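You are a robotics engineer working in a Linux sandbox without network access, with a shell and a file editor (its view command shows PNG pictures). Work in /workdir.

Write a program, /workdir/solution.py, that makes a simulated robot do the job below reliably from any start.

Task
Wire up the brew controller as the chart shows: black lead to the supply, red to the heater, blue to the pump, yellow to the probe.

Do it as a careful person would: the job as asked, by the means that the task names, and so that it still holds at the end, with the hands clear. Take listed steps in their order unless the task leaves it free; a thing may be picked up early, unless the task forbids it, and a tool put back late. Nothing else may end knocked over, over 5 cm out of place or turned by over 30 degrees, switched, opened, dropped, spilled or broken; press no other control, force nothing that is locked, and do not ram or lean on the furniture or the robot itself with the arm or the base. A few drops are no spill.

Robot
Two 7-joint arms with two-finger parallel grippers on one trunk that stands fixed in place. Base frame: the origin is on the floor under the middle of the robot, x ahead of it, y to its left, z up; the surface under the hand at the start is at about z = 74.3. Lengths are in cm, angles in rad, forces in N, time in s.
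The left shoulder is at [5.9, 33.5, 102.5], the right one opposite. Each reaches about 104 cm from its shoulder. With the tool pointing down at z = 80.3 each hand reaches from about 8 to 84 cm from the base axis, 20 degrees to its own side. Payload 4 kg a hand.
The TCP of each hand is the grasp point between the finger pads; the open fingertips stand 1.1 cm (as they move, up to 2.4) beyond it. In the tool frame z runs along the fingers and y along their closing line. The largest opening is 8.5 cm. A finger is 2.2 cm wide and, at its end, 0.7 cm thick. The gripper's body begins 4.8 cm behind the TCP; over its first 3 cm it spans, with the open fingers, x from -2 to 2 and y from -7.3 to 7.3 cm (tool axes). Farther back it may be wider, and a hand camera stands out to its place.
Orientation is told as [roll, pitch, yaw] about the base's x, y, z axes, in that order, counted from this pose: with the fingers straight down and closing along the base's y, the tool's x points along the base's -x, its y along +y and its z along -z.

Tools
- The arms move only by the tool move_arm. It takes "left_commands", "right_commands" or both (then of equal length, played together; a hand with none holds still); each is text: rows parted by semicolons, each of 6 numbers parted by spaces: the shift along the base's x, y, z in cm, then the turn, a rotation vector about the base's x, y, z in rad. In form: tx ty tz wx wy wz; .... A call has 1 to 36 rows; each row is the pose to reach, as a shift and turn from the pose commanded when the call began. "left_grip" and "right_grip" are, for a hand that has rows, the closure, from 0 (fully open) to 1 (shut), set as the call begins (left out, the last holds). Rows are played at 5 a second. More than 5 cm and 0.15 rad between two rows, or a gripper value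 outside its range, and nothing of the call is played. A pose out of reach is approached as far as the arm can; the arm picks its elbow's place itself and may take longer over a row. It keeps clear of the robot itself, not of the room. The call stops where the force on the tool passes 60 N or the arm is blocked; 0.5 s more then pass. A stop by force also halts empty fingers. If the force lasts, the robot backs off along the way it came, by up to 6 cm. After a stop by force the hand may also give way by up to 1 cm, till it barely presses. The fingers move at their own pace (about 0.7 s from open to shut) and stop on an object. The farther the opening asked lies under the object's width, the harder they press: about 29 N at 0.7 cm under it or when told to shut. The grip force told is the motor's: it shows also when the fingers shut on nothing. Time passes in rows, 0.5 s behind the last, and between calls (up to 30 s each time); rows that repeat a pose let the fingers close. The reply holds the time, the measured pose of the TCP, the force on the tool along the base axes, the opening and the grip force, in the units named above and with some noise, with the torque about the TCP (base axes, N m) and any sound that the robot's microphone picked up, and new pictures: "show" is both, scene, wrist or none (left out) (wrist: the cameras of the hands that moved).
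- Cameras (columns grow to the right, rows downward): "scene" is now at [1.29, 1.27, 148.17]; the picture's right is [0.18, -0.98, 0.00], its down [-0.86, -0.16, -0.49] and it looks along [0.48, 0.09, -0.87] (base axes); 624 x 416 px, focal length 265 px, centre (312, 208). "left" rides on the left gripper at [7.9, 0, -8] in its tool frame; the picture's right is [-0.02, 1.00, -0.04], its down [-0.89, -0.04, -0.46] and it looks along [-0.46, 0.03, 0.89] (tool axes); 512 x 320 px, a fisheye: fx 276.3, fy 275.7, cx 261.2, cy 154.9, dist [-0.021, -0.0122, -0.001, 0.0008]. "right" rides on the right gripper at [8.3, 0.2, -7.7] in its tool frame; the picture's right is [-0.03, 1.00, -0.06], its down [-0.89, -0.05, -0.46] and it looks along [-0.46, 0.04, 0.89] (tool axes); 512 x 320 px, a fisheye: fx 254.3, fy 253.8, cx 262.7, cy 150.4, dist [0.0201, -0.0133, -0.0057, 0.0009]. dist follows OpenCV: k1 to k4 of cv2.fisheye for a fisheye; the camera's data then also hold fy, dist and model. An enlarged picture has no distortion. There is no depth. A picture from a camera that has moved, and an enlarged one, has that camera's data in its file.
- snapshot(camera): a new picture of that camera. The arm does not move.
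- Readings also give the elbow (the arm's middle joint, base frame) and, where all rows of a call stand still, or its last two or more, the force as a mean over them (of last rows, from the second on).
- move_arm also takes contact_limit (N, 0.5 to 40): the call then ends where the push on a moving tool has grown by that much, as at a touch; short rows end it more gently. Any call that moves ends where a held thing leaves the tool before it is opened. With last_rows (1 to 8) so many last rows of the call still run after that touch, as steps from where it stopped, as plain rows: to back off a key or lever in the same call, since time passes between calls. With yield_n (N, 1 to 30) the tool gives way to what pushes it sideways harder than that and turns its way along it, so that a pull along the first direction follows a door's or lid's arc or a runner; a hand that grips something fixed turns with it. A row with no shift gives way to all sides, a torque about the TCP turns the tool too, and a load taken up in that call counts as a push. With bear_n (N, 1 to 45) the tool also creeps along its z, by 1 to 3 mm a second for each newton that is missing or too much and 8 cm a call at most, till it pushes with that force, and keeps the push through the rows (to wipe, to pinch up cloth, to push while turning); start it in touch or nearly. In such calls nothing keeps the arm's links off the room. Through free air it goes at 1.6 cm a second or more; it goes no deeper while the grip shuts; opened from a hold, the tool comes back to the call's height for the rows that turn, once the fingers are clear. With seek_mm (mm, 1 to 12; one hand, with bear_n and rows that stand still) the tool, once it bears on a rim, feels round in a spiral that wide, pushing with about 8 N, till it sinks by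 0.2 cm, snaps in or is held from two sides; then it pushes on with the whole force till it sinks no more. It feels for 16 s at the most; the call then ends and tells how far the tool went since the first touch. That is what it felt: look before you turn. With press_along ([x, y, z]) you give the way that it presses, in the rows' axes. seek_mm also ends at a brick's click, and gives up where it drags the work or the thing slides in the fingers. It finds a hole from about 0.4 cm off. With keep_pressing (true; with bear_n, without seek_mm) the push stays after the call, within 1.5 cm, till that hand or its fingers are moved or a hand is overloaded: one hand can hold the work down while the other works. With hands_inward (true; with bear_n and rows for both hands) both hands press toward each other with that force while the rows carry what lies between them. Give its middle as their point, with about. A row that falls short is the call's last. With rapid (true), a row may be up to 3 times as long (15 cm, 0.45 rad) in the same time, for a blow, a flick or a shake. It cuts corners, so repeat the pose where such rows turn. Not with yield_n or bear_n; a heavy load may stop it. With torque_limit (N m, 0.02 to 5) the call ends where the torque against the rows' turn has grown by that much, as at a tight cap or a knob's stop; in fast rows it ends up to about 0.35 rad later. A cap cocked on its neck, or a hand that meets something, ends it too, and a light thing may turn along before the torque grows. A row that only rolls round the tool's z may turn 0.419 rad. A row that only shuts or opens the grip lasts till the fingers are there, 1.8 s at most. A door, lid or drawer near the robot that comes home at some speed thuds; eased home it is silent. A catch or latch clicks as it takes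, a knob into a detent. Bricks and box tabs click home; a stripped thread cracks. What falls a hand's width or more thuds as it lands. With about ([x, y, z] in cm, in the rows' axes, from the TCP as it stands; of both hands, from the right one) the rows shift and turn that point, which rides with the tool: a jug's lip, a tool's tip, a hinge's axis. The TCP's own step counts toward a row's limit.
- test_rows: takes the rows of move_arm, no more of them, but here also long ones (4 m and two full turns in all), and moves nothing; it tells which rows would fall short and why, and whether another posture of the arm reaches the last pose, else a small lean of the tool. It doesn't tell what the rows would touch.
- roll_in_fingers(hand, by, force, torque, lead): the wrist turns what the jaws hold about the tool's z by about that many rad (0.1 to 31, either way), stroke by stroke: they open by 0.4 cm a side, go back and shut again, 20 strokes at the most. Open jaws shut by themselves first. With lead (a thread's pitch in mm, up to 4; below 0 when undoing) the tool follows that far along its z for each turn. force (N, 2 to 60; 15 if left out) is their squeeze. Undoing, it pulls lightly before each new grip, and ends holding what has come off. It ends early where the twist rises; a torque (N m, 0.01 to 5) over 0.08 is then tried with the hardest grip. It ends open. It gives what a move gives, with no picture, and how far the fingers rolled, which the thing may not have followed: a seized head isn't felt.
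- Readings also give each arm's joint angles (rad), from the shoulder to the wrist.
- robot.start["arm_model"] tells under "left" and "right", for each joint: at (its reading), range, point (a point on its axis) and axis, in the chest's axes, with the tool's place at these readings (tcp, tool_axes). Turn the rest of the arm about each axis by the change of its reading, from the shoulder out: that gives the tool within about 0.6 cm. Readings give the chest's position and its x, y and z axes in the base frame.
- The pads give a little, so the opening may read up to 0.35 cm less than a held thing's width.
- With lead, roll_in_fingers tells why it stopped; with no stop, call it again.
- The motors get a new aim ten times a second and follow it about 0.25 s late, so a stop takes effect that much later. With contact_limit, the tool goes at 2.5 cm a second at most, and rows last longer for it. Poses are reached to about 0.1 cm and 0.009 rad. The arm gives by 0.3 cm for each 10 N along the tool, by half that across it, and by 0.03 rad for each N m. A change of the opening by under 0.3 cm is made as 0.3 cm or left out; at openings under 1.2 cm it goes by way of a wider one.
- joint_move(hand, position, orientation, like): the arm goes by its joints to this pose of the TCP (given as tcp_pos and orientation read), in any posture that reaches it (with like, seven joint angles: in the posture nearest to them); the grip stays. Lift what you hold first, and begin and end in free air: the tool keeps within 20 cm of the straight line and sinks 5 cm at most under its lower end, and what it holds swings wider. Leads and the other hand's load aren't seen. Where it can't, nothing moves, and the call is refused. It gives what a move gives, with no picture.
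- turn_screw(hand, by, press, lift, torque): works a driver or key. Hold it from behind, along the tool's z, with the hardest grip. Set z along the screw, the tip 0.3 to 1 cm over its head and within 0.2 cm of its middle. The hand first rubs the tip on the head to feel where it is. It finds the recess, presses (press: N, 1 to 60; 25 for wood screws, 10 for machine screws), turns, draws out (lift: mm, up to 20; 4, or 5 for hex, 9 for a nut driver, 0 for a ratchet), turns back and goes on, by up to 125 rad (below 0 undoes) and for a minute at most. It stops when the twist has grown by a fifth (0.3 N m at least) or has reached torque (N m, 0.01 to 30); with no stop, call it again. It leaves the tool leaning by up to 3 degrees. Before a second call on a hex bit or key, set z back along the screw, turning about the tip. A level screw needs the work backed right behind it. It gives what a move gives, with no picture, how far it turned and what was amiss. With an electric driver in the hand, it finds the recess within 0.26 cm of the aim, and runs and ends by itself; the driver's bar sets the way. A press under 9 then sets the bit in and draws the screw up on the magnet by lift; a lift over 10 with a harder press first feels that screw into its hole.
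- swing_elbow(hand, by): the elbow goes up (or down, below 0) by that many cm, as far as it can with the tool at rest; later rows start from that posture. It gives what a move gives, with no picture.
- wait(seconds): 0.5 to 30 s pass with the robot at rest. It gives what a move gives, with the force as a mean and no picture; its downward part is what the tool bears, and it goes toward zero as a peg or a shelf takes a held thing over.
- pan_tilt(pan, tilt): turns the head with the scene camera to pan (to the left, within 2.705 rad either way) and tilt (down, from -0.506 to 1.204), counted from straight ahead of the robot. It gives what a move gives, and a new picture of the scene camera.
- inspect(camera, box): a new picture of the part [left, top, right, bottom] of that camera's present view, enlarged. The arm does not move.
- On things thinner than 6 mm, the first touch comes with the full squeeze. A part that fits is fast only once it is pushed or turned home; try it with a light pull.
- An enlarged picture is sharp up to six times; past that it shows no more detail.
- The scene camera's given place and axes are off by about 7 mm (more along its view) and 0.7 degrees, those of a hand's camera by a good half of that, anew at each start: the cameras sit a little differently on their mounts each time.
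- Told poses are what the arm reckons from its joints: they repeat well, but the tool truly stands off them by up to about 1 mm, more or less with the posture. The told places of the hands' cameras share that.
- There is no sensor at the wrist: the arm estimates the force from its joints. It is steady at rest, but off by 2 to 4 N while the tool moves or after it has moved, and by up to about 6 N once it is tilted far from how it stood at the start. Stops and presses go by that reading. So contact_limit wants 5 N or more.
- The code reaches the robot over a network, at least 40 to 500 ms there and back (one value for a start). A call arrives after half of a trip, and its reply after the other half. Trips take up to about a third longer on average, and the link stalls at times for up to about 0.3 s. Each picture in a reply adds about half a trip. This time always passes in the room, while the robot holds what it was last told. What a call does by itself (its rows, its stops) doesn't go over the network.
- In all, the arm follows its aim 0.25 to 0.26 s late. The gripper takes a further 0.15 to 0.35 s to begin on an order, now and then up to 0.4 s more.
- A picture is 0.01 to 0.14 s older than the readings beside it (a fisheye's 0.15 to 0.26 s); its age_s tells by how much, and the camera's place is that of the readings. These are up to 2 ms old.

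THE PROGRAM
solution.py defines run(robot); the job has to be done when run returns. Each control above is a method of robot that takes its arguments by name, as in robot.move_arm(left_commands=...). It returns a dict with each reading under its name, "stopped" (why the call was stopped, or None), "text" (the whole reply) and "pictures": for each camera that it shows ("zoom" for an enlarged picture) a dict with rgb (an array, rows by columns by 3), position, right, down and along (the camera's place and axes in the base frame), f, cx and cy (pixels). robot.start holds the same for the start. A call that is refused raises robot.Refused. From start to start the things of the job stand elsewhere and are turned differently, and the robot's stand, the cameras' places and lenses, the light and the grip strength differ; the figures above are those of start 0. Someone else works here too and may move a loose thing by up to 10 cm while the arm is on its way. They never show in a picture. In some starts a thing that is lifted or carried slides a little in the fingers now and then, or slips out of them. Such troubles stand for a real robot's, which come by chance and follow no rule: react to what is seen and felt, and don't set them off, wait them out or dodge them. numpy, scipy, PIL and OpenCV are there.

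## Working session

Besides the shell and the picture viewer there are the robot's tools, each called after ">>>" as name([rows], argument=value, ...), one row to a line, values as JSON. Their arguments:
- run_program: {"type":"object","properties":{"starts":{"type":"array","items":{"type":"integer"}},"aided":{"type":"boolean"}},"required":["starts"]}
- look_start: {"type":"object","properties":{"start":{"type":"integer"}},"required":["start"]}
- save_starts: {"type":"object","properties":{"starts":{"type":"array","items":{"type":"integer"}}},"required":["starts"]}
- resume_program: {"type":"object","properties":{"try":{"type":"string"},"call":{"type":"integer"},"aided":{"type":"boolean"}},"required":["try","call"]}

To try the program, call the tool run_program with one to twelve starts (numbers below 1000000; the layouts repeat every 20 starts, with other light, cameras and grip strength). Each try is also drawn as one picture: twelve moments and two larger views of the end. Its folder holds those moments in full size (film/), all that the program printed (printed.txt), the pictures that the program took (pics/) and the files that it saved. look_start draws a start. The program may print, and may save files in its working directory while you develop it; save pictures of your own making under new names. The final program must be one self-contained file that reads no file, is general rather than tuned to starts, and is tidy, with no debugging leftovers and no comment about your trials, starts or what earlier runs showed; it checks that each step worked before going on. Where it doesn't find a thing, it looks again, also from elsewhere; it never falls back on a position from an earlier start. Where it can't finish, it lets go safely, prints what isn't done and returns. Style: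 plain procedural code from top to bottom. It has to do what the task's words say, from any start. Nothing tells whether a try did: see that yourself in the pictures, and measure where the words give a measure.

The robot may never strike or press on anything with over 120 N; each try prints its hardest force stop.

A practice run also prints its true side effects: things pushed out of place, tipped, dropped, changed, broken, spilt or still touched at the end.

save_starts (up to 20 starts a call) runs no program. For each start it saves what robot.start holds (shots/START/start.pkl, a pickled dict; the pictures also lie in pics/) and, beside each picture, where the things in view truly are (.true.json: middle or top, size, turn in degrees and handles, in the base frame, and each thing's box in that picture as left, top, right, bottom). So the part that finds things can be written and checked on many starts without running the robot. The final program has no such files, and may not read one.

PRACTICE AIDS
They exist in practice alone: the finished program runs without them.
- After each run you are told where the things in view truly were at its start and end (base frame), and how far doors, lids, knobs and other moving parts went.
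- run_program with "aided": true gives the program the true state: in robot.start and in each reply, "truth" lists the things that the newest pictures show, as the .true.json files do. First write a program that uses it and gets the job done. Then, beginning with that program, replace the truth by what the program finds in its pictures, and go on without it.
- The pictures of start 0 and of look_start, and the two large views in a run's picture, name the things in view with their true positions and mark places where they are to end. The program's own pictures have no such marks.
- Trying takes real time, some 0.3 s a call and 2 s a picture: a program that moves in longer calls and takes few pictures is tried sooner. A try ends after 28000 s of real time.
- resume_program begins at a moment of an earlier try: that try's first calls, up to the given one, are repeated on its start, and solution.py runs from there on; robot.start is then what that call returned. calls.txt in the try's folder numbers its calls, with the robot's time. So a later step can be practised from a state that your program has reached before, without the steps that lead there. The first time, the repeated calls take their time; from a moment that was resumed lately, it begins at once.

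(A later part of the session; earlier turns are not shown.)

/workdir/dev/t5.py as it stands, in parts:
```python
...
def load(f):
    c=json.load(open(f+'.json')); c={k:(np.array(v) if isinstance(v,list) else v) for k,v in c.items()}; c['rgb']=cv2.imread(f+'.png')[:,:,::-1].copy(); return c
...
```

View /workdir/view/m.png

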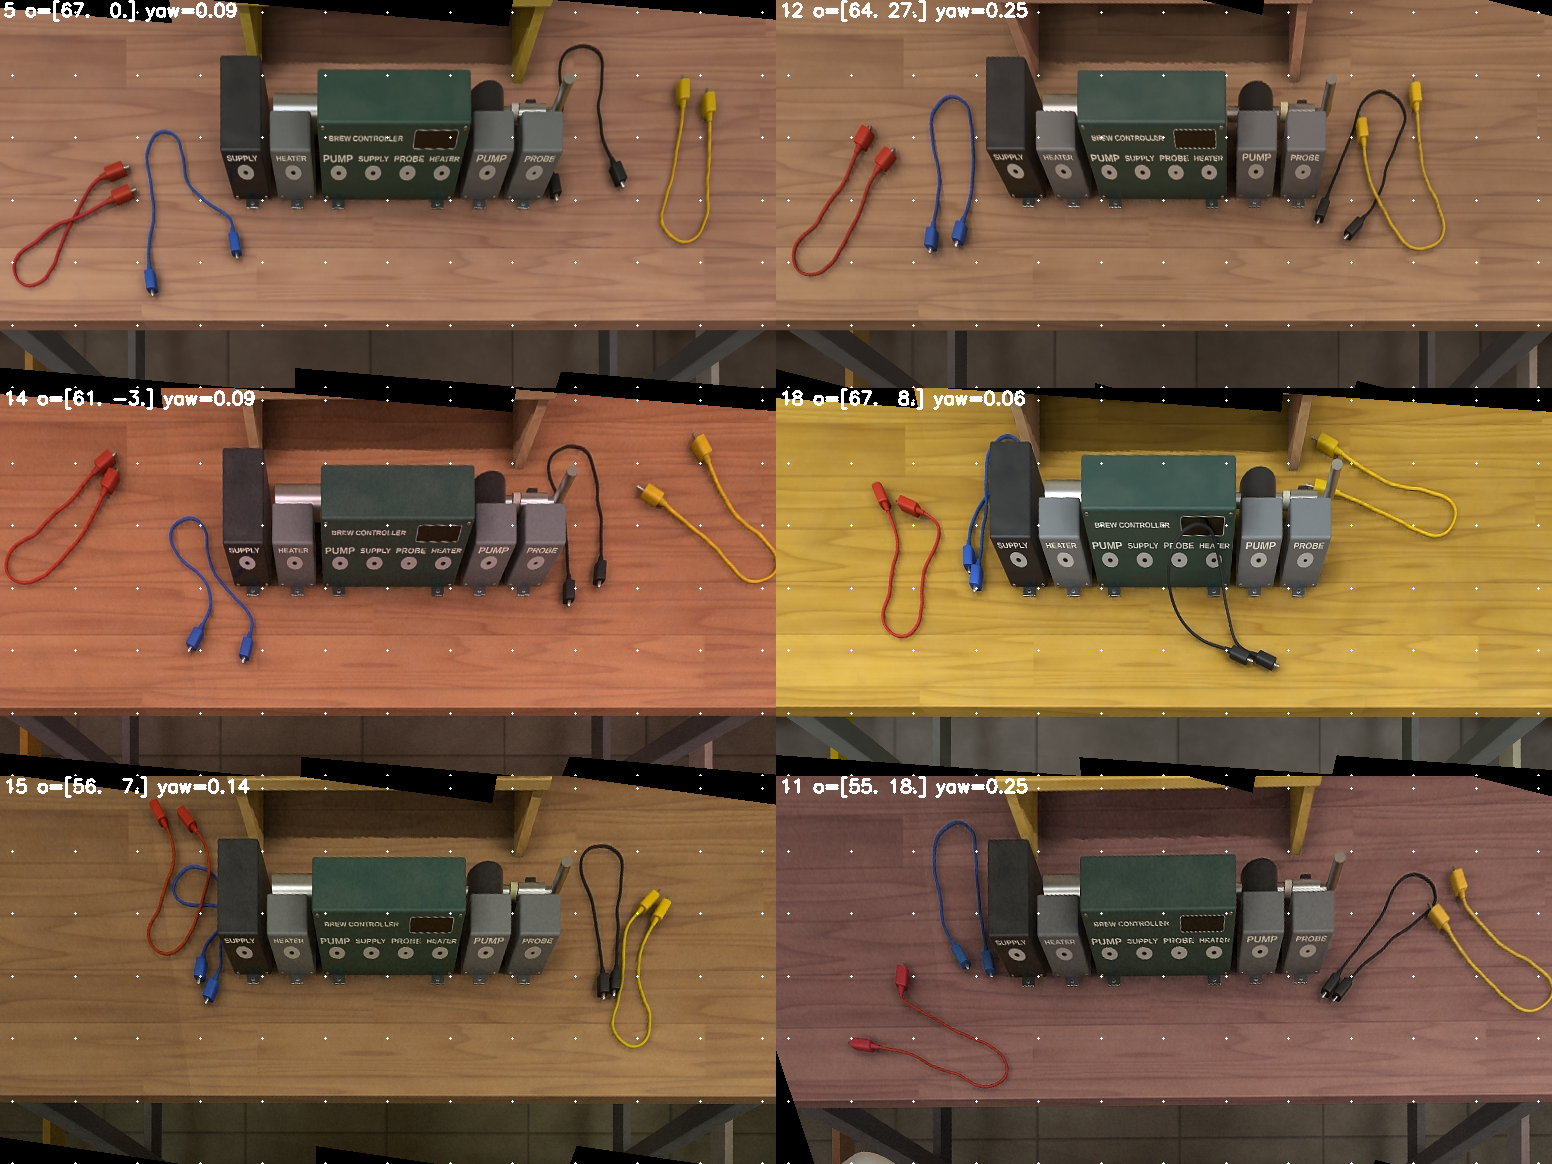

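```bash
cd /workdir && cat > dev/a_base.py <<'EOF'
"""Wires the brew controller: finds the sockets and leads, then plugs in both ends of each lead.

Lengths are in cm. A hand's state is (x, y, z, lean about x, lean about y, yaw), with the yaw counted
through, so that a straight line between two states also says which way the wrist turns.
A plug's pose is (x, y, z of its body's middle, yaw, pitch, roll), its own x along the pin.
"""
import cv2
import numpy as np
from scipy import ndimage as ndi
from scipy.optimize import least_squares
from scipy.spatial.transform import Rotation
import pickle  #dev
np.set_printoptions(suppress=True, linewidth=220, precision=2)  #dev
LOG = open('log.txt', 'w')  #dev
def log(*a): print(*a, file=LOG, flush=True)  #dev
def keep(name, thing): pickle.dump(thing, open(f"{len(S.setdefault('kept', [])):03d}_{name}.pkl", 'wb')); S['kept'].append(name)  #dev

LEADS = {'black': 'SUPPLY', 'red': 'HEATER', 'blue': 'PUMP', 'yellow': 'PROBE'}
SIDE = {'left': 1, 'right': -1}
UP = np.array([0.0, 0.0, 1.0])
DOWN = np.diag([-1.0, 1.0, -1.0])      # the tool's axes at roll = pitch = yaw = 0
HALF = np.array([1.425, 0.775, 0.775])  # half the size of a plug's body
RING = 1.23                             # radius of the pale disc round a socket
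SOCKET_HEIGHT = 4.85                    # of the sockets over the table, until that has been touched
TIP = 2.35                              # of the nearly shut fingertips beyond the TCP

RNG = np.random.default_rng(0)
S = {}                                  # the robot, its last reply and what has been learnt of the scene


# ---------------------------------------------------------------- geometry

def unit(v):
    return np.asarray(v, float) / np.linalg.norm(v)


def wrap(angle):
    return (angle + np.pi) % (2 * np.pi) - np.pi


def ramp(x, low, high):
    return np.clip((x - low) / (high - low), 0, 1)


def cross(a, b):
    return np.array([a[1] * b[2] - a[2] * b[1], a[2] * b[0] - a[0] * b[2], a[0] * b[1] - a[1] * b[0]])


def rotation(vector):
    return cv2.Rodrigues(np.asarray(vector, float))[0]


def heading(v):
    return np.arctan2(v[1], v[0])


def grid(origin, a, b, span_a, span_b, step):
    """Points on a plane, laid out as a picture: columns along a, rows along b."""
    u = np.arange(span_a[0], span_a[1] + step / 2, step)
    v = np.arange(span_b[0], span_b[1] + step / 2, step)
    return np.asarray(origin, float) + u[None, :, None] * np.asarray(a) + v[:, None, None] * np.asarray(b)


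def climb(score, x, spread, rounds=7, count=160):
    """The vector near x with the best score, by sampling ever more closely round the best."""
    spread = np.array(spread, float)
    for _ in range(rounds):
        tries = x + RNG.normal(size=(count, len(x))) * spread
        tries[0] = x
        best = tries[np.argsort(-score(tries))[:count // 8]]
        x, spread = best.mean(0), 0.35 * spread + 0.75 * best.std(0)
    return x


def set_row(sockets):
    """Row coordinates: along the sockets to the right, into the boxes, and up from the table."""
    right = np.linalg.svd((sockets - sockets.mean(0)) * [1, 1, 0])[2][0]
    right = right * np.sign(right @ (sockets[-1] - sockets[0]))
    S['sockets'], S['axes'] = sockets, np.array([right, cross(UP, right), UP])
    S['origin'] = sockets.mean(0) - SOCKET_HEIGHT * UP
    at = to_row(sockets)[:, 0]
    S['blocks'] = np.array([                      # left, right, front, back, top
        [at[0] - 3.0, at[0] + 3.0, -0.1, 14.5, 8.6],
        [at[0], at[7] + 3.0, -0.1, 12.0, 8.6],
        [at[2] - 3.2, at[5] + 3.2, -0.1, 11.0, 12.4],
        [at[7] - 1.0, at[7] + 4.0, 7.0, 12.5, 14.0],
        [-23.5, 23.5, 17.0, 45.0, 42.0]])


def to_row(points):
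    return (points - S['origin']) @ S['axes'].T


def from_row(points):
    return S['origin'] + np.asarray(points, float) @ S['axes']


# ---------------------------------------------------------------- arms

def call(name, **arguments):
    reply = getattr(S['robot'], name)(**arguments)
    if 'left_tcp_pos' in reply:
        S['reply'] = reply
    if reply.get('truth'): S['truth'] = reply['truth']  #dev
    if reply.get('stopped') or reply.get('heard'): log('   !!', name, reply.get('stopped'), reply.get('heard'))  #dev
    return reply


def reading(hand, name):
    return np.array(S['reply'][f'{hand}_{name}'])


def tool_pose(hand, reply=None):
    reply = reply or S['reply']
    turn = Rotation.from_euler('xyz', reply[hand + '_orientation']).as_matrix()
    return np.array(reply[hand + '_tcp_pos']), turn @ DOWN


def to_wrist(hand, p, R):
    return p - 30.95 * R[:, 2] - np.array([6.0, 33.0 * SIDE[hand], 102.5])


def joints(hand, p, R):
    """Joint angles for a tool pose with the elbow up, or None where it is out of reach."""
    upper, fore, s = 42.08, 31.44, SIDE[hand]
    d = to_wrist(hand, p, R)
    far = np.linalg.norm(d)
    if not 28 < far < 73.0:
        return None
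    out = unit(d * [1, 1, 0])
    elbow = np.arccos((far ** 2 - upper ** 2 - fore ** 2) / (2 * upper * fore))
    lift = np.arccos(d[2] / far) - np.arctan2(fore * np.sin(elbow), upper + fore * np.cos(elbow))
    forearm = out * np.sin(lift + elbow) + UP * np.cos(lift + elbow)
    hinge, level = unit(cross(forearm, R[:, 2])), cross(UP, out)
    twist = np.arctan2(cross(level, hinge) @ forearm, level @ hinge)
    spin = np.arctan2(cross(hinge, -R[:, 1]) @ R[:, 2], hinge @ -R[:, 1])
    return np.array([-s * heading(d), lift, 0, elbow, s * twist, np.arccos(forearm @ R[:, 2]), s * spin])


def as_state(hand, p, R, q):
    axis = cross(-UP, R[:, 2])
    size = np.linalg.norm(axis)
    lean = axis / (size + 1e-12) * np.arctan2(size, -R[2, 2])
    yaw = heading((rotation(-lean) @ R @ DOWN)[:, 0])
    near = heading(to_wrist(hand, p, R)) + np.pi - SIDE[hand] * (q[6] + q[4] * np.cos(q[5]))
    return np.r_[p, lean[:2], near + wrap(yaw - near)]


def state(hand, p, R):
    """The state for a tool pose, or None where the arm's joints do not allow it."""
    q = joints(hand, p, R)
    if q is None or abs(q[6]) > 2.9 or not 0.3 < q[5] < 1.95 or abs(q[4]) > 1.35 or q[3] > 2.4:
        return None
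    return as_state(hand, p, R, q)


def tool_axes(x):
    return rotation([x[3], x[4], 0]) @ rotation([0, 0, x[5]]) @ DOWN


def here(hand):
    return as_state(hand, *tool_pose(hand), reading(hand, 'joint angles'))


def shifted(x, by):
    return x + np.r_[by, 0, 0, 0]


def hull(opening):
    """Points on the outside of the gripper, its camera and the wrist, in the tool's axes."""
    w = opening / 2
    rings = [(0, 1.1, w + 0.75, TIP), (0, 1.1, w + 1.3, -1.2), (0, 1.3, w + 3.1, -2.8),
             (0, 1.4, w / 2 + 5.0, -4.7), (0, 1.4, 6.8, -6.4), (0, 1.9, 3.5, -4.8), (0, 3.8, 3.8, -10),
             (8, 2.3, 2.3, -7.3), (8, 2.3, 2.3, -12), (-4.5, 1.2, 2, -8.4), (2, 6.2, 4.6, -14),
             (2, 6.2, 4.6, -18), (0, 4.8, 4.8, -24), (0, 5.5, 5.5, -31)]
    return np.array([[x + a * dx, b * dy, z] for x, dx, dy, z in rings for a in (-1, 0, 1) for b in (-1, 0, 1)])


def room(points):
    """How far the nearest of these points stays from the boxes and the chart."""
    q, b = to_row(points)[:, None], S['blocks']
    return np.max([b[:, 0] - q[..., 0], q[..., 0] - b[:, 1], b[:, 2] - q[..., 1], q[..., 1] - b[:, 3],
                   q[..., 2] - b[:, 4]], axis=0).min()


def line(a, b, step, spin):
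    d = b - a
    count = int(np.ceil(max(np.linalg.norm(d[:3]) / step, (np.linalg.norm(d[3:5]) + abs(d[5])) / spin, 1)))
    return [a + d * i / count for i in range(1, count + 1)]


def passable(hand, way, body, margin=0.3):
    """Whether the arm can follow the states of a way while the body's points keep off the boxes."""
    if any(x is None for x in way):
        return False
    for a, b in zip(way, way[1:]):
        for x in line(a, b, 2.5, 0.2):
            R = tool_axes(x)
            y = state(hand, x[:3], R)
            if y is None or abs(y[5] - x[5]) > 1 or room(x[:3] + body @ R.T) < margin:
                return False
    return True


def rows_text(rows):
    return '; '.join(' '.join(f'{value:.4f}' for value in row) for row in rows)


def move(hand, *goals, step=4.0, spin=0.14, hold=2, opening=None, **limits):
    """Leads the hand through the states; tells whether it got through."""
    path, x = [], here(hand)
    for goal in goals:
        path += line(x, goal, step, spin)
        x = goal
    path += [x] * hold
    if opening is not None:
        limits[hand + '_grip'] = 1 - opening / 8.5
    p, R = tool_pose(hand)
    stopped = False
    while path and not stopped:
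        rows = []
        while path and len(rows) < 36 and (not rows or np.linalg.norm(rows[-1][3:]) < 2.8):
            x = path.pop(0)
            rows.append(np.r_[x[:3] - p, Rotation.from_matrix(tool_axes(x) @ R.T).as_rotvec()])
        stopped = call('move_arm', **{hand + '_commands': rows_text(rows)}, **limits)['stopped']
        p, R = x[:3], tool_axes(x)
    log('    ', hand, 'to', to_row(x[:3]), x[3:], 'err', here(hand) - x, 'F', reading(hand, 'wrist_force'), 'open', reading(hand, 'opening'), 't', S['reply']['time_s'])  #dev
    return not stopped


def nudge(hand, by, rows=1, hold=2, **limits):
    """Shifts the hand's commanded place, which under load is not where the hand stands."""
    steps = [np.r_[by, 0, 0, 0] * min(i / rows, 1) for i in range(1, rows + hold + 1)]
    return call('move_arm', **{hand + '_commands': rows_text(steps)}, **limits)


def grip(hand, opening):
    call('move_arm', **{hand + '_commands': '0 0 0 0 0 0', hand + '_grip': 1 - opening / 8.5})
    return float(reading(hand, 'opening'))


def parked(hand):
    return np.array([32, 66 * SIDE[hand], 106, 0, 0, np.pi + 0.9 * SIDE[hand]])


def set_posture(hand):
    """Brings the arm by its joints to its resting place, elbow up and wrist in the middle of its range."""
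    x = parked(hand)
    R = tool_axes(x)
    call('joint_move', hand=hand, position=x[:3].tolist(), like=joints(hand, x[:3], R).tolist(),
         orientation=Rotation.from_matrix(R @ DOWN).as_euler('xyz').tolist())


def clear_view():
    """Swings both arms out to the sides, from wherever they start."""
    shifts = {hand: np.r_[parked(hand)[:3] - tool_pose(hand)[0], 0, 0, 0] for hand in SIDE}
    count = int(max(np.linalg.norm(shift) for shift in shifts.values()) / 4.5) + 1
    call('move_arm', **{hand + '_commands': rows_text([shift * i / count for i in range(1, count + 1)])
                        for hand, shift in shifts.items()})
    for hand in SIDE:
        set_posture(hand)


def free_way(hand, start, goal):
    """States that lead the empty hand from start to goal over the boxes, or None."""
    body = hull(3.0)
    for height in (14, 20, 27):
        a, b = (shifted(x, UP * max(0, S['origin'][2] + height - x[2])) for x in (start, goal))
        middle = (a + b) / 2
        nearer = shifted(middle, S['axes'][1] * min(0, -14 - to_row(middle[:3])[1]))
        for way in ([a, b], [a, nearer, b], [a, np.r_[nearer[:5], a[5]], np.r_[nearer[:5], b[5]], b]):
            if passable(hand, way, body, 2.0):
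                return way + [goal]
    return None


def travel(hand, goal, opening=None):
    way = free_way(hand, here(hand), goal)
    if way is None:
        park(hand)
        way = free_way(hand, here(hand), goal)
    return way is not None and move(hand, *way, opening=opening)


def park(hand):
    x, goal = here(hand), parked(hand)
    if np.abs(x - goal).max() < 0.3:
        return
    way = free_way(hand, x, goal)
    if way is None:
        over = shifted(x, UP * max(0, S['origin'][2] + 20 - x[2]))
        way = [over, shifted(over, S['axes'][1] * min(0, -14 - to_row(x[:3])[1])), goal]
    move(hand, *way, hold=0)
    if np.abs(here(hand) - goal).max() > 0.5 or abs(reading(hand, 'joint angles')[2]) > 0.5:
        set_posture(hand)


# ---------------------------------------------------------------- cameras

def camera_axes(c):
    return np.array([c['right'], c['down'], c['along']])


def project(c, points):
    X = (np.atleast_2d(points) - c['position']) @ camera_axes(c).T
    if c.get('model') == 'fisheye':
        r = np.hypot(X[:, 0], X[:, 1]) + 1e-9
        t, k = np.arctan2(r, X[:, 2]), c['dist']
        scale = t * (1 + k[0] * t ** 2 + k[1] * t ** 4 + k[2] * t ** 6 + k[3] * t ** 8) / r
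    else:
        scale = 1 / np.maximum(X[:, 2], 1e-3)
    return np.c_[c['cx'] + c['f'] * X[:, 0] * scale, c['cy'] + c.get('fy', c['f']) * X[:, 1] * scale]


def lookup(c, image, points):
    """What an image taken by camera c holds at a table of points; 0 outside it."""
    uv = (project(c, points.reshape(-1, 3)) - 0.5).astype(np.float32).reshape(len(points), -1, 2)
    values = cv2.remap(np.asarray(image, np.float32), uv[..., 0], uv[..., 1], cv2.INTER_LINEAR)
    return values.reshape(points.shape[:-1] + image.shape[2:])


def in_view(c, points):
    return lookup(c, np.ones(c['rgb'].shape[:2]), points) > 0.99


def corrected(c, error):
    """The camera's data with the shift and turn of its mount, given in its own axes, put right."""
    axes = camera_axes(c)
    right, down, along = rotation(error[3:]) @ axes
    return dict(c, position=c['position'] + error[:3] @ axes, right=right, down=down, along=along)


def snapshot(name):
    return corrected(call('snapshot', camera=name)['pictures'][name], S['errors'][name])


def present(hand):
    """The hand camera's data where the hand now stands, without taking a picture."""
    c = S['robot'].start['pictures'][hand]
    (p0, R0), (p, R) = tool_pose(hand, S['robot'].start), tool_pose(hand)
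    right, down, along = camera_axes(c) @ R0 @ R.T
    return dict(c, position=p + (c['position'] - p0) @ R0 @ R.T, right=right, down=down, along=along)


def zoom(name, points):
    """An enlarged picture of the part of a camera's view that holds these points."""
    c = S['head'] if name == 'scene' else present(name)
    size = np.array(c['rgb'].shape[1::-1])
    uv = project(corrected(c, S['errors'][name]), points.reshape(-1, 3))
    low = np.clip(uv.min(0), 0, size - 40)
    high = np.clip(uv.max(0), low + 40, size)
    picture = call('inspect', camera=name, box=[int(v) for v in (*low, *high)])['pictures']['zoom']
    return corrected(picture, S['errors'][name])


def aimed(hand, target, R, distance):
    """The state with tool axes R in which the hand's camera has the target just over its picture's middle."""
    c = S['robot'].start['pictures'][hand]
    p0, R0 = tool_pose(hand, S['robot'].start)
    look = unit(c['along'] - 0.15 * np.array(c['down']))
    return state(hand, target - R @ R0.T @ (distance * look + c['position'] - p0), R)

EOF
cat > dev/b_survey.py <<'EOF'

# ---------------------------------------------------------------- sockets

def ring_score(c, points, radius):
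    """How much each point of a plane looks like the middle of a pale disc with a dark hole."""
    step = np.linalg.norm(points[0, 1] - points[0, 0])
    k = int(round(1.3 * radius / step))
    d = np.hypot(*np.mgrid[-k:k + 1, -k:k + 1]) * step
    disc = np.clip((radius - d) / step + 0.5, 0, 1) - 1.3 * np.clip((0.25 * radius - d) / step + 0.5, 0, 1)
    score = cv2.matchTemplate(lookup(c, c['rgb'].mean(2), points), disc.astype(np.float32),
                              cv2.TM_CCOEFF_NORMED, mask=(d <= 1.3 * radius).astype(np.float32))
    return np.pad(np.nan_to_num(score, posinf=0, neginf=0), k) * in_view(c, points)


def rough_sockets(c, floor):
    """The eight discs in a line that the head's picture shows, from left to right, or None."""
    plane = grid([0, 0, 79], [0, -1, 0], [-1, 0, 0], (-80, 80), (-100, -35), 0.15)
    score = ring_score(c, plane, 1.15)
    peaks = (score == ndi.maximum_filter(score, 15)) & (score > floor)
    order = np.argsort(-score[peaks])[:40]
    points, score = plane[peaks][order], score[peaks][order]
    best, found = 0, None
    for first in points:
        for last in points:
            length = np.linalg.norm(last - first)
            if not 36 < length < 52 or (last - first)[1] > -0.7 * length:
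                continue
            along, off = (points - first) @ unit(last - first), (points - first) @ cross(UP, unit(last - first))
            row = np.flatnonzero((np.abs(off) < 0.7) & (along > -0.1) & (along < length + 0.1))[:8]
            row = row[np.argsort(along[row])]
            if len(row) == 8 and np.diff(along[row]).min() > 3.5 and score[row].sum() > best:
                best, found = score[row].sum(), points[row]
    return found


def ring_centre(c, guess):
    """Where the picture shows the middle of the disc near guess, on the front's plane; or None."""
    right = S['axes'][0]
    plane = grid(guess, right, -UP, (-3, 3), (-3, 3), 0.05)
    score = ring_score(c, plane, RING)
    if score.max() < 0.55:
        return None
    centre = plane.reshape(-1, 3)[score.argmax()]
    angle, radius = np.linspace(0, 2 * np.pi, 48, endpoint=False), np.arange(0.85, 1.6, 0.01)
    terms = np.c_[np.cos(angle), np.sin(angle), np.ones(48), np.cos(2 * angle), np.sin(2 * angle)]
    for _ in range(2):
        spokes = centre + (terms[:, :1] * right + terms[:, 1:2] * UP)[:, None] * radius[:, None]
        if not in_view(c, spokes).all():
            return None
        fall = np.maximum(-ndi.gaussian_filter1d(lookup(c, c['rgb'].mean(2), spokes), 4, axis=1, order=1), 0)
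        weight = np.maximum(fall - 0.5 * fall.max(1, keepdims=True), 0) + 1e-9
        edge = weight @ radius / weight.sum(1)
        good = np.ones(48, bool)
        for _ in range(4):                        # a cord may lie across part of the rim
            fit = np.linalg.lstsq(terms[good], edge[good], rcond=None)[0]
            miss = np.abs(edge - terms @ fit)
            good = miss < max(0.04, 2.5 * np.median(miss))
        centre = centre + fit[0] * right + fit[1] * UP
    return centre if (miss < 0.045).sum() >= 36 else None


def see_rings(c):
    rays = S['sockets'] - c['position']
    rays /= np.linalg.norm(rays, axis=1, keepdims=True)
    facing = np.flatnonzero((rays @ S['axes'][1] > 0.4) & (rays @ c['along'] > 0.6))
    found = {k: ring_centre(c, S['sockets'][k]) for k in facing}
    return {k: centre for k, centre in found.items() if centre is not None}


def row_shift(pictures):
    """The shift of the whole row that lays it best on the discs in all the pictures."""
    (right, inward, _), middle = S['axes'], S['sockets'].mean(0)
    span = np.arange(-5, 5.01, 0.3)
    shifts = np.stack(np.meshgrid(span, span, span), -1).reshape(-1, 3)
    total = np.zeros(len(shifts))
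    for c in pictures:
        score = ring_score(c, grid(middle, right, -UP, (-36, 36), (-12, 12), 0.15), RING)
        score = cv2.GaussianBlur(ndi.maximum_filter(np.maximum(score - 0.45, 0), 7), (0, 0), 2)
        rays = S['sockets'] + shifts[:, None] - c['position']
        hits = c['position'] - middle + rays * ((middle - c['position']) @ inward / (rays @ inward))[..., None]
        total += ndi.map_coordinates(score, [(12 - hits[..., 2]) / 0.15, (36 + hits @ right) / 0.15], order=0).sum(1)
    return shifts[total.argmax()]


def adjust(views):
    """Fits the sockets' places and the errors of the cameras' mounts to the discs seen in all views."""
    names, guess = list(S['errors']), S['sockets']

    def misses(x):
        sockets, errors, slack = x[:24].reshape(8, 3), x[24:42].reshape(3, 6), x[42:].reshape(-1, 3)
        out = []
        for (name, c, rings), off in zip(views, slack):
            true = corrected(c, errors[names.index(name)])
            seen = (np.array(list(rings.values())) - c['position']) @ camera_axes(c).T
            due = (sockets[list(rings)] - true['position'] - off) @ camera_axes(true).T
            seen *= (np.linalg.norm(due, axis=1) / np.linalg.norm(seen, axis=1))[:, None]
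            out.append((due - seen).ravel() / (0.1 if name == 'scene' else 0.02))
        return np.concatenate(out + [
            (errors / [0.4, 0.4, 0.4, 0.008, 0.008, 0.008]).ravel(), slack.ravel() / 0.04,
            (sockets - guess).ravel() / 3, np.diff(sockets[2:6], 2, axis=0).ravel() / 0.03,
            np.diff(sockets, axis=0) @ S['axes'][1] / 0.4])

    x = least_squares(misses, np.r_[guess.ravel(), np.zeros(18 + 3 * len(views))], loss='soft_l1', f_scale=2).x
    S['errors'] = dict(zip(names, x[24:42].reshape(3, 6)))
    set_row(x[:24].reshape(8, 3))
    log('survey', [len(v[2]) for v in views], 'spacing', np.diff(to_row(S['sockets'])[:, 0]), 'n', to_row(S['sockets'])[:, 1], 'z', S['sockets'][:, 2], 'slack', np.abs(x[42:]).max(), S['origin'], heading(S['axes'][1]))  #dev


def ring_views(hand):
    """States from which the hand's camera sees the sockets while turned in many different ways."""
    right, inward, _ = S['axes']
    targets = (2, 4, 1, 6, 0) if hand == 'left' else (5, 3, 6, 1, 7)
    views = []
    for turn, lean in ((0.3, 0.35), (0.9, 0.5), (1.6, 0.75), (2.4, 0.95), (3.14, 1.05), (3.9, 0.95),
                       (4.7, 0.75), (5.4, 0.5), (6.0, 0.35)):
        R = rotation(UP * (heading(inward) + turn)) @ DOWN
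        options = [aimed(hand, S['sockets'][k], rotation(right * lean * part) @ R, 24)
                   for part in (1, 0.8) for k in targets]
        views += [x for x in options if x is not None][:1]
    chain = [parked(hand)]
    for x in sorted(views, key=lambda x: x[5]):
        if passable(hand, [chain[-1], x], hull(8.5), 3.0):
            chain.append(x)
    return chain[1:]


def survey():
    """Finds the sockets with the head, then measures them with both hands; tells whether that worked."""
    S['errors'] = {name: np.zeros(6) for name in ('left', 'right', 'scene')}
    for pan, near, far, floor in ((0, 48, 85, 0.45), (0.3, 42, 95, 0.4), (-0.3, 42, 95, 0.4), (0.1, 42, 95, 0.3)):
        S['head'] = call('pan_tilt', pan=pan, tilt=0.88)['pictures']['scene']
        front = zoom('scene', np.array([[x, 55 * side + 60 * pan, 79] for x in (near, far) for side in (-1, 1)]))
        rough = rough_sockets(front, floor)
        if rough is not None:
            break
    else:
        return False
    set_row(rough)
    shots = []
    for hand in SIDE:
        views = ring_views(hand)
        passed = []
        for i, x in enumerate(views):
            passed.append(x)
            if i in np.round(np.linspace(0, len(views) - 1, 5)):
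                move(hand, *passed)
                shots.append((hand, snapshot(hand)))
                passed = []
        park(hand)
    set_row(rough + row_shift([c for _, c in shots]))
    views = [(hand, c, see_rings(c)) for hand, c in shots]
    views = [view for view in views if view[2]]
    adjust(views + [('scene', front, dict(enumerate(rough)))])
    keep('survey', (shots, front, rough, S['sockets'], S['errors']))  #dev
    S['labels'] = ['SUPPLY', 'HEATER', 'PUMP', 'SUPPLY', 'PROBE', 'HEATER', 'PUMP', 'PROBE']
    return len(views) >= 4

EOF
cat > dev/c_plugs.py <<'EOF'

# ---------------------------------------------------------------- plugs in pictures

def table_colour(c, points):
    seen = in_view(c, points)
    pixels = lookup(c, c['rgb'], points)[seen] if seen.any() else c['rgb'].reshape(-1, 3)
    return np.median(pixels, 0)


def tints(c, table):
    """For each lead a picture that runs from 0 on the table to 1 on that lead's colour."""
    own = np.log(cv2.GaussianBlur(c['rgb'].astype(np.float32), (0, 0), 0.8) + 8)
    r, g, b = np.moveaxis(own - np.log(table + 8).astype(np.float32), 2, 0)
    cool, warm_table = own[..., 2] - own[..., 0], float(np.log((table[0] + 8) / (table[2] + 8)))
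    red = ramp(r - g, 0.12, 0.36)
    grey = ramp(-cool, 0.7 * warm_table + 0.15, 0.4 * warm_table + 0.08) * ramp(cool, 0.35, 0.15) * (1 - red)
    return {'black': ramp(np.minimum(b - r, 0.3) - r, 0.5, 0.9) * grey,
            'red': red,
            'blue': ramp(cool, 0.1, 0.45),
            'yellow': ramp(g - b, 0.12, 0.36) * ramp(g, -0.7, -0.4) * (1 - red)}


def plug_axes(poses):
    return Rotation.from_euler('ZYX', poses[..., 3:6]).as_matrix()


def body_edges():
    """Points along the twelve edges of a plug's body, each with its edge's side and direction."""
    found = []
    for axis in range(3):
        along = np.roll([1, 0, 0], axis)
        for side in (np.roll([0, a, b], axis) for a in (-1, 1) for b in (-1, 1)):
            for t in (-0.8, -0.48, -0.16, 0.16, 0.48, 0.8) if axis == 0 else (-0.8, -0.55, 0.55, 0.8):
                found.append((side, along, (side + t * along) * (HALF - 0.12)))
    return [np.array(column, float) for column in zip(*found)]


EDGE_SIDE, EDGE_ALONG, EDGE_POINT = body_edges()


def plug_score(poses, views, band):
    """Near 1 where the tint fills a plug's outline, ends within band of it and runs on as a cord."""
    R, total = plug_axes(poses), 0
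    tail = np.array([[-2.0, 0, 0], [-2.4, 0, 0], [-2.8, 0, 0]])
    for c, tint in views:
        def at(local):
            return lookup(c, tint, poses[:, None, :3] + local @ R.transpose(0, 2, 1))

        eye = np.einsum('nji,nj->ni', R, c['position'] - poses[:, :3])
        rays = eye[:, None] - EDGE_POINT
        rays /= np.linalg.norm(rays, axis=2, keepdims=True)
        out = np.cross(EDGE_ALONG, rays)
        size = np.linalg.norm(out, axis=2)
        out *= (np.sign((out * EDGE_SIDE).sum(2)) / (size + 1e-9))[..., None]
        weight = size * ((rays * EDGE_SIDE > 0).sum(2) == 1) * np.where(EDGE_ALONG[:, 0], 1, 0.7)
        edge = at(EDGE_POINT + out * (0.12 - band)) - at(EDGE_POINT + out * (0.12 + band))
        flank = np.cross([1, 0, 0], eye)[:, None]
        flank *= 0.65 / np.linalg.norm(flank, axis=2, keepdims=True)
        cord = at(tail) - 0.5 * (at(tail + flank) + at(tail - flank)) - 0.4 * at(-1.15 * tail)
        total = total + 0.75 * (edge * weight).sum(1) / weight.sum(1) + 0.25 * cord.mean(1)
    return total / len(views)


def distinct(plugs):
    kept = []
    for plug in sorted(plugs, key=lambda plug: -plug['score']):
        if all(np.linalg.norm((plug['pose'] - other['pose'])[:3]) > 1.4 for other in kept):
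            kept.append(plug)
    return kept


def find_plugs(c, tint, plane, colour):
    """The plugs of one colour that lie on a level plane, the surest first."""
    step = np.linalg.norm(plane[0, 1] - plane[0, 0])
    k = int(0.6 / step)
    disc = np.hypot(*np.mgrid[-k:k + 1, -k:k + 1]) * step <= 0.6
    filled = cv2.filter2D(lookup(c, tint, plane), -1, (disc / disc.sum()).astype(np.float32))
    blob = cv2.GaussianBlur(filled, (0, 0), 0.4 / step) - 0.7 * cv2.GaussianBlur(filled, (0, 0), 1.8 / step)
    peaks = (blob == ndi.maximum_filter(blob, int(1.2 / step))) & (filled > 0.55) & (blob > 0.15)
    peaks &= ~hidden(c, plane)
    span = np.linspace(-0.7, 0.7, 5)
    offsets = np.array([[x, y, 0, yaw, 0, 0] for x in span for y in span for yaw in np.arange(24) * np.pi / 12])
    found = []
    for point in plane[peaks][np.argsort(-blob[peaks])[:10]]:
        poses = offsets + np.r_[point, 0, 0, 0]
        score = plug_score(poses, [(c, tint)], 0.35)
        if score.max() > 0.35:
            pose = climb(lambda poses: plug_score(poses, [(c, tint)], 0.2), poses[score.argmax()],
                         [0.2, 0.2, 0, 0.15, 0, 0], 5, 96)
            found.append({'colour': colour, 'pose': pose, 'score': plug_score(pose[None], [(c, tint)], 0.25)[0]})
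    return distinct([plug for plug in found if plug['score'] > 0.5])


def hidden(c, points):
    """Where the camera's line of sight to points on the table meets a box, a plugged plug or no table."""
    q, eye = to_row(points), to_row(c['position'])
    out = q[..., 1] < -21
    blocks = [b for b in S['blocks'] if b[4] < 13] + [S['blocks'][-1] - [0, 0, 0, 0, 30]]
    for e in to_row(S['sockets'])[list(S['seated']), 0]:
        blocks.append([e - 1.3, e + 1.3, -4.2, 0, SOCKET_HEIGHT + 1, SOCKET_HEIGHT - 1])
    for b in blocks:
        for height in np.linspace(b[5] if len(b) > 5 else 0.8, b[4] - 0.3, 7):
            p = q + (eye - q) * ((height - q[..., 2]) / (eye[2] - q[..., 2]))[..., None]
            out |= (p[..., 0] > b[0]) & (p[..., 0] < b[1]) & (p[..., 1] > b[2]) & (p[..., 1] < b[3])
    return out


def level_plane(middle, wide, deep, step, height=HALF[2]):
    right, inward, _ = S['axes']
    return grid(np.r_[middle[:2], S['origin'][2] + height], right, -inward, (-wide, wide), (-deep, deep), step)


def look_round():
    """All loose plugs that the head sees; also keeps its pictures of the leads."""
    for hand in SIDE:
        park(hand)
    plugs, S['overview'] = [], []
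    planes = [level_plane(from_row([e, 5, 0]), 26, 28, 0.2) for e in (0, -46, 46)]
    for plane in planes:
        c = zoom('scene', plane[[0, -1]][:, [0, -1]])
        if not S['overview']:
            table = table_colour(c, level_plane(from_row([0, -10, 0]), 24, 7, 0.5))
        maps = tints(c, table)
        S['overview'].append((c, maps, plane))
        for colour in LEADS:
            plugs += find_plugs(c, maps[colour], plane, colour)
    keep('round', [c for c, _, _ in S['overview']])  #dev
    return distinct(plugs)


def look_close(hand, point, wide=7.0):
    """The plugs that the hand's camera sees round a point on the table, and its picture of each lead."""
    plane = level_plane(point, wide, wide, 0.15)
    c = zoom(hand, plane[[0, -1]][:, [0, -1]])
    maps = tints(c, table_colour(c, np.where(hidden(c, plane)[..., None], c['position'] + 9 * UP, plane)))
    keep('close', (hand, c, point, here(hand), S.get('truth')))  #dev
    return distinct([plug for colour in LEADS for plug in find_plugs(c, maps[colour], plane, colour)]), c, maps

EOF
cat > dev/d_act.py <<'EOF'

# ---------------------------------------------------------------- planning a grasp

def front_of(pose):
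    return pose[:3] + HALF[0] * plug_axes(pose)[:, 0]


def in_hand(grasp):
    """The tool's axes and the TCP, in the axes of the plug that it holds and from that plug's front."""
    tilt, facing = grasp['tilt'], grasp['facing']
    x, z = np.array([np.cos(tilt), 0, np.sin(tilt)]), np.array([np.sin(tilt), 0, -np.cos(tilt)])
    past = (HALF[2] - 0.2 - 1.1 * abs(np.sin(tilt)) - 1.5 * abs(np.sin(grasp['roll']))) / np.cos(tilt)
    return np.c_[facing * x, [0, -facing, 0], z], [-grasp['back'], 0, 0] - (TIP - past) * z


def holding(hand, held, front, yaw, pitch=0.0, roll=0.0):
    """The state that puts a held plug's front there and turns it so, or None."""
    R = plug_axes(np.array([0, 0, 0, yaw, pitch, roll]))
    return state(hand, front + R @ held[1], R @ held[0])


def over_plug(hand, grasp, pose):
    return holding(hand, in_hand(grasp), front_of(pose), pose[3], pose[4], grasp['roll'])


def at_socket(hand, held, k, gap, roll, rise=0.0):
    inward = S['axes'][1]
    return holding(hand, held, S['sockets'][k] - gap * inward + rise * UP, heading(inward), 0.0, roll)


def loaded(held):
    """The hull of the shut gripper with the plug in it."""
    plug = np.array([[1.4, 0, 0], [0, 0.8, 0], [0, -0.8, 0], [-4, 0, 0]])
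    return np.vstack([hull(1.6), (plug - held[1]) @ held[0]])


def grasps():
    """Ways to take a plug, by its body or (only to lay it elsewhere) by its tail, the best first."""
    found = []
    for back, opening, cost in ((1.8, 2.8, 0), (1.8, 2.2, 1.0), (4.1, 1.6, 2.0)):
        for facing in (1, -1):
            for tilt in (0.2, 0.35, 0.5, 0.65, 0.8, 0.0, -0.25):
                for roll in (0, 0.15, -0.15, 0.28, -0.28):
                    found.append({'back': back, 'opening': opening, 'facing': facing, 'tilt': tilt, 'roll': roll,
                                  'fit': back < 2 and 0.1 < tilt < 0.55,
                                  'cost': cost + 3 * abs(tilt - 0.2) + 6 * abs(roll) + 0.5 * (facing < 0)})
    return sorted(found, key=lambda grasp: grasp['cost'])


GRASPS = grasps()


def fingers_free(grasp, plug, plugs):
    """Whether both fingertips come down beside the plug without meeting another one."""
    across = grasp['opening'] / 2 + np.array([0, 0.35, 0.7])
    tips = np.array([[HALF[0] - grasp['back'] + x, s * y, 0] for x in np.linspace(-1.2, 1.1, 6)
                     for y in across for s in (-1, 1)])
    tips = plug['pose'][:3] + tips @ plug_axes(plug['pose']).T
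    for other in plugs:
        if other is not plug:
            x, y, _ = ((tips - other['pose'][:3]) @ plug_axes(other['pose'])).T
            if np.any((np.abs(x) < HALF[0] + 0.1) & (np.abs(y) < HALF[1] + 0.1)
                      | (np.abs(x) < 2.6) & (np.abs(y) < 0.4)):
                return False
    return True


def takes(plug, plugs, hands):
    """Yields each hand, grasp and state with which the plug can be taken, the best first."""
    for grasp in GRASPS:
        if not fingers_free(grasp, plug, plugs):
            continue
        for hand in hands:
            x = over_plug(hand, grasp, plug['pose'])
            if x is not None and passable(hand, [shifted(x, 9 * UP), x], hull(grasp['opening']), 0.35):
                yield hand, grasp, x


def carry_way(hand, held, start, goal):
    """States that bring the held plug low round the boxes' ends to the goal, or None."""
    if goal is None:
        return None
    body, first = loaded(held), shifted(start, 3.0 * UP)
    a, b = to_row(first[:3]), to_row(goal[:3])
    side = np.sign(a[0])
    routes = [[]] if a[1] < -6 else []
    for out, front in ((31, -9), (35, -11), (33, -14)):
        corner = np.array([a[0] if abs(a[0]) < out and a[1] < -1 else side * out, front, a[2] + 1])
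        routes += [[corner], [np.array([side * max(out + 2, abs(a[0])), a[1] - 1, a[2]]), corner]]
    for route in routes:
        last = route[-1] if route else a
        high = np.r_[last[:2] + (b - last)[:2] * min(1, 7 / np.linalg.norm((b - last)[:2])), max(b[2], last[2])]
        places = from_row(np.array([a] + route + [high, b]))
        run = np.r_[0, np.cumsum(np.linalg.norm(np.diff(places, axis=0), axis=1))]
        for begin in run[:-1]:                    # the plug turns from this point of the way on
            parts = ramp(run, begin, run[-1] + 1e-6)
            way = [np.r_[p, (first + (goal - first) * part)[3:]] for p, part in zip(places, parts)]
            if passable(hand, [start] + way, body, 0.2):
                return way
    return None


def way_to_socket(hand, held, start, k):
    """The way to the front of socket k and the plug's roll there, or None."""
    for roll in (0, 0.2 * -SIDE[hand], 0.4 * -SIDE[hand]):
        last = [at_socket(hand, held, k, gap, roll, rise) for gap, rise in ((7, 4), (3, 3.5), (2.3, 0), (0, 0))]
        if passable(hand, last, hull(2.6), 0.0) and state(hand, last[-1][:3] + 2.5 * S['axes'][1], tool_axes(last[-1])) is not None:
            way = carry_way(hand, held, start, last[0])
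            if way:
                return way, roll
    return None


def clutter(points):
    """How much of any lead the head last saw at these points on the table."""
    return np.max([lookup(c, sum(maps.values()), points) for c, maps, _ in S['overview']], axis=0)


def way_to_table(hand, held, start, sockets):
    """The way to a bare spot from which some hand can bring the plug to one of the sockets, or None."""
    yaw, begin = heading(S['axes'][1]), to_row(start[:3])
    spots = []
    for e in np.arange(-38, 38.1, 1.5):
        for n in (-7.5, -9, -10.5, -12):
            patch = from_row(grid([e, n, 0.3], [1, 0, 0], [0, 1, 0], (-2.5, 2.5), (-4.5, 1.5), 0.25))
            far = np.hypot(e - begin[0], n - begin[1])
            tether = [abs(e - to_row(S['sockets'][k])[0]) for k in S['seated'] if S['seated'][k] == S['lead']]
            if far > 7 and max(tether, default=0) < 30:
                spots.append((30 * clutter(patch).mean() + 0.03 * far + 0.1 * abs(n + 9), e, n))
    for _, e, n in sorted(spots):
        front = from_row([e, n, HALF[2]])
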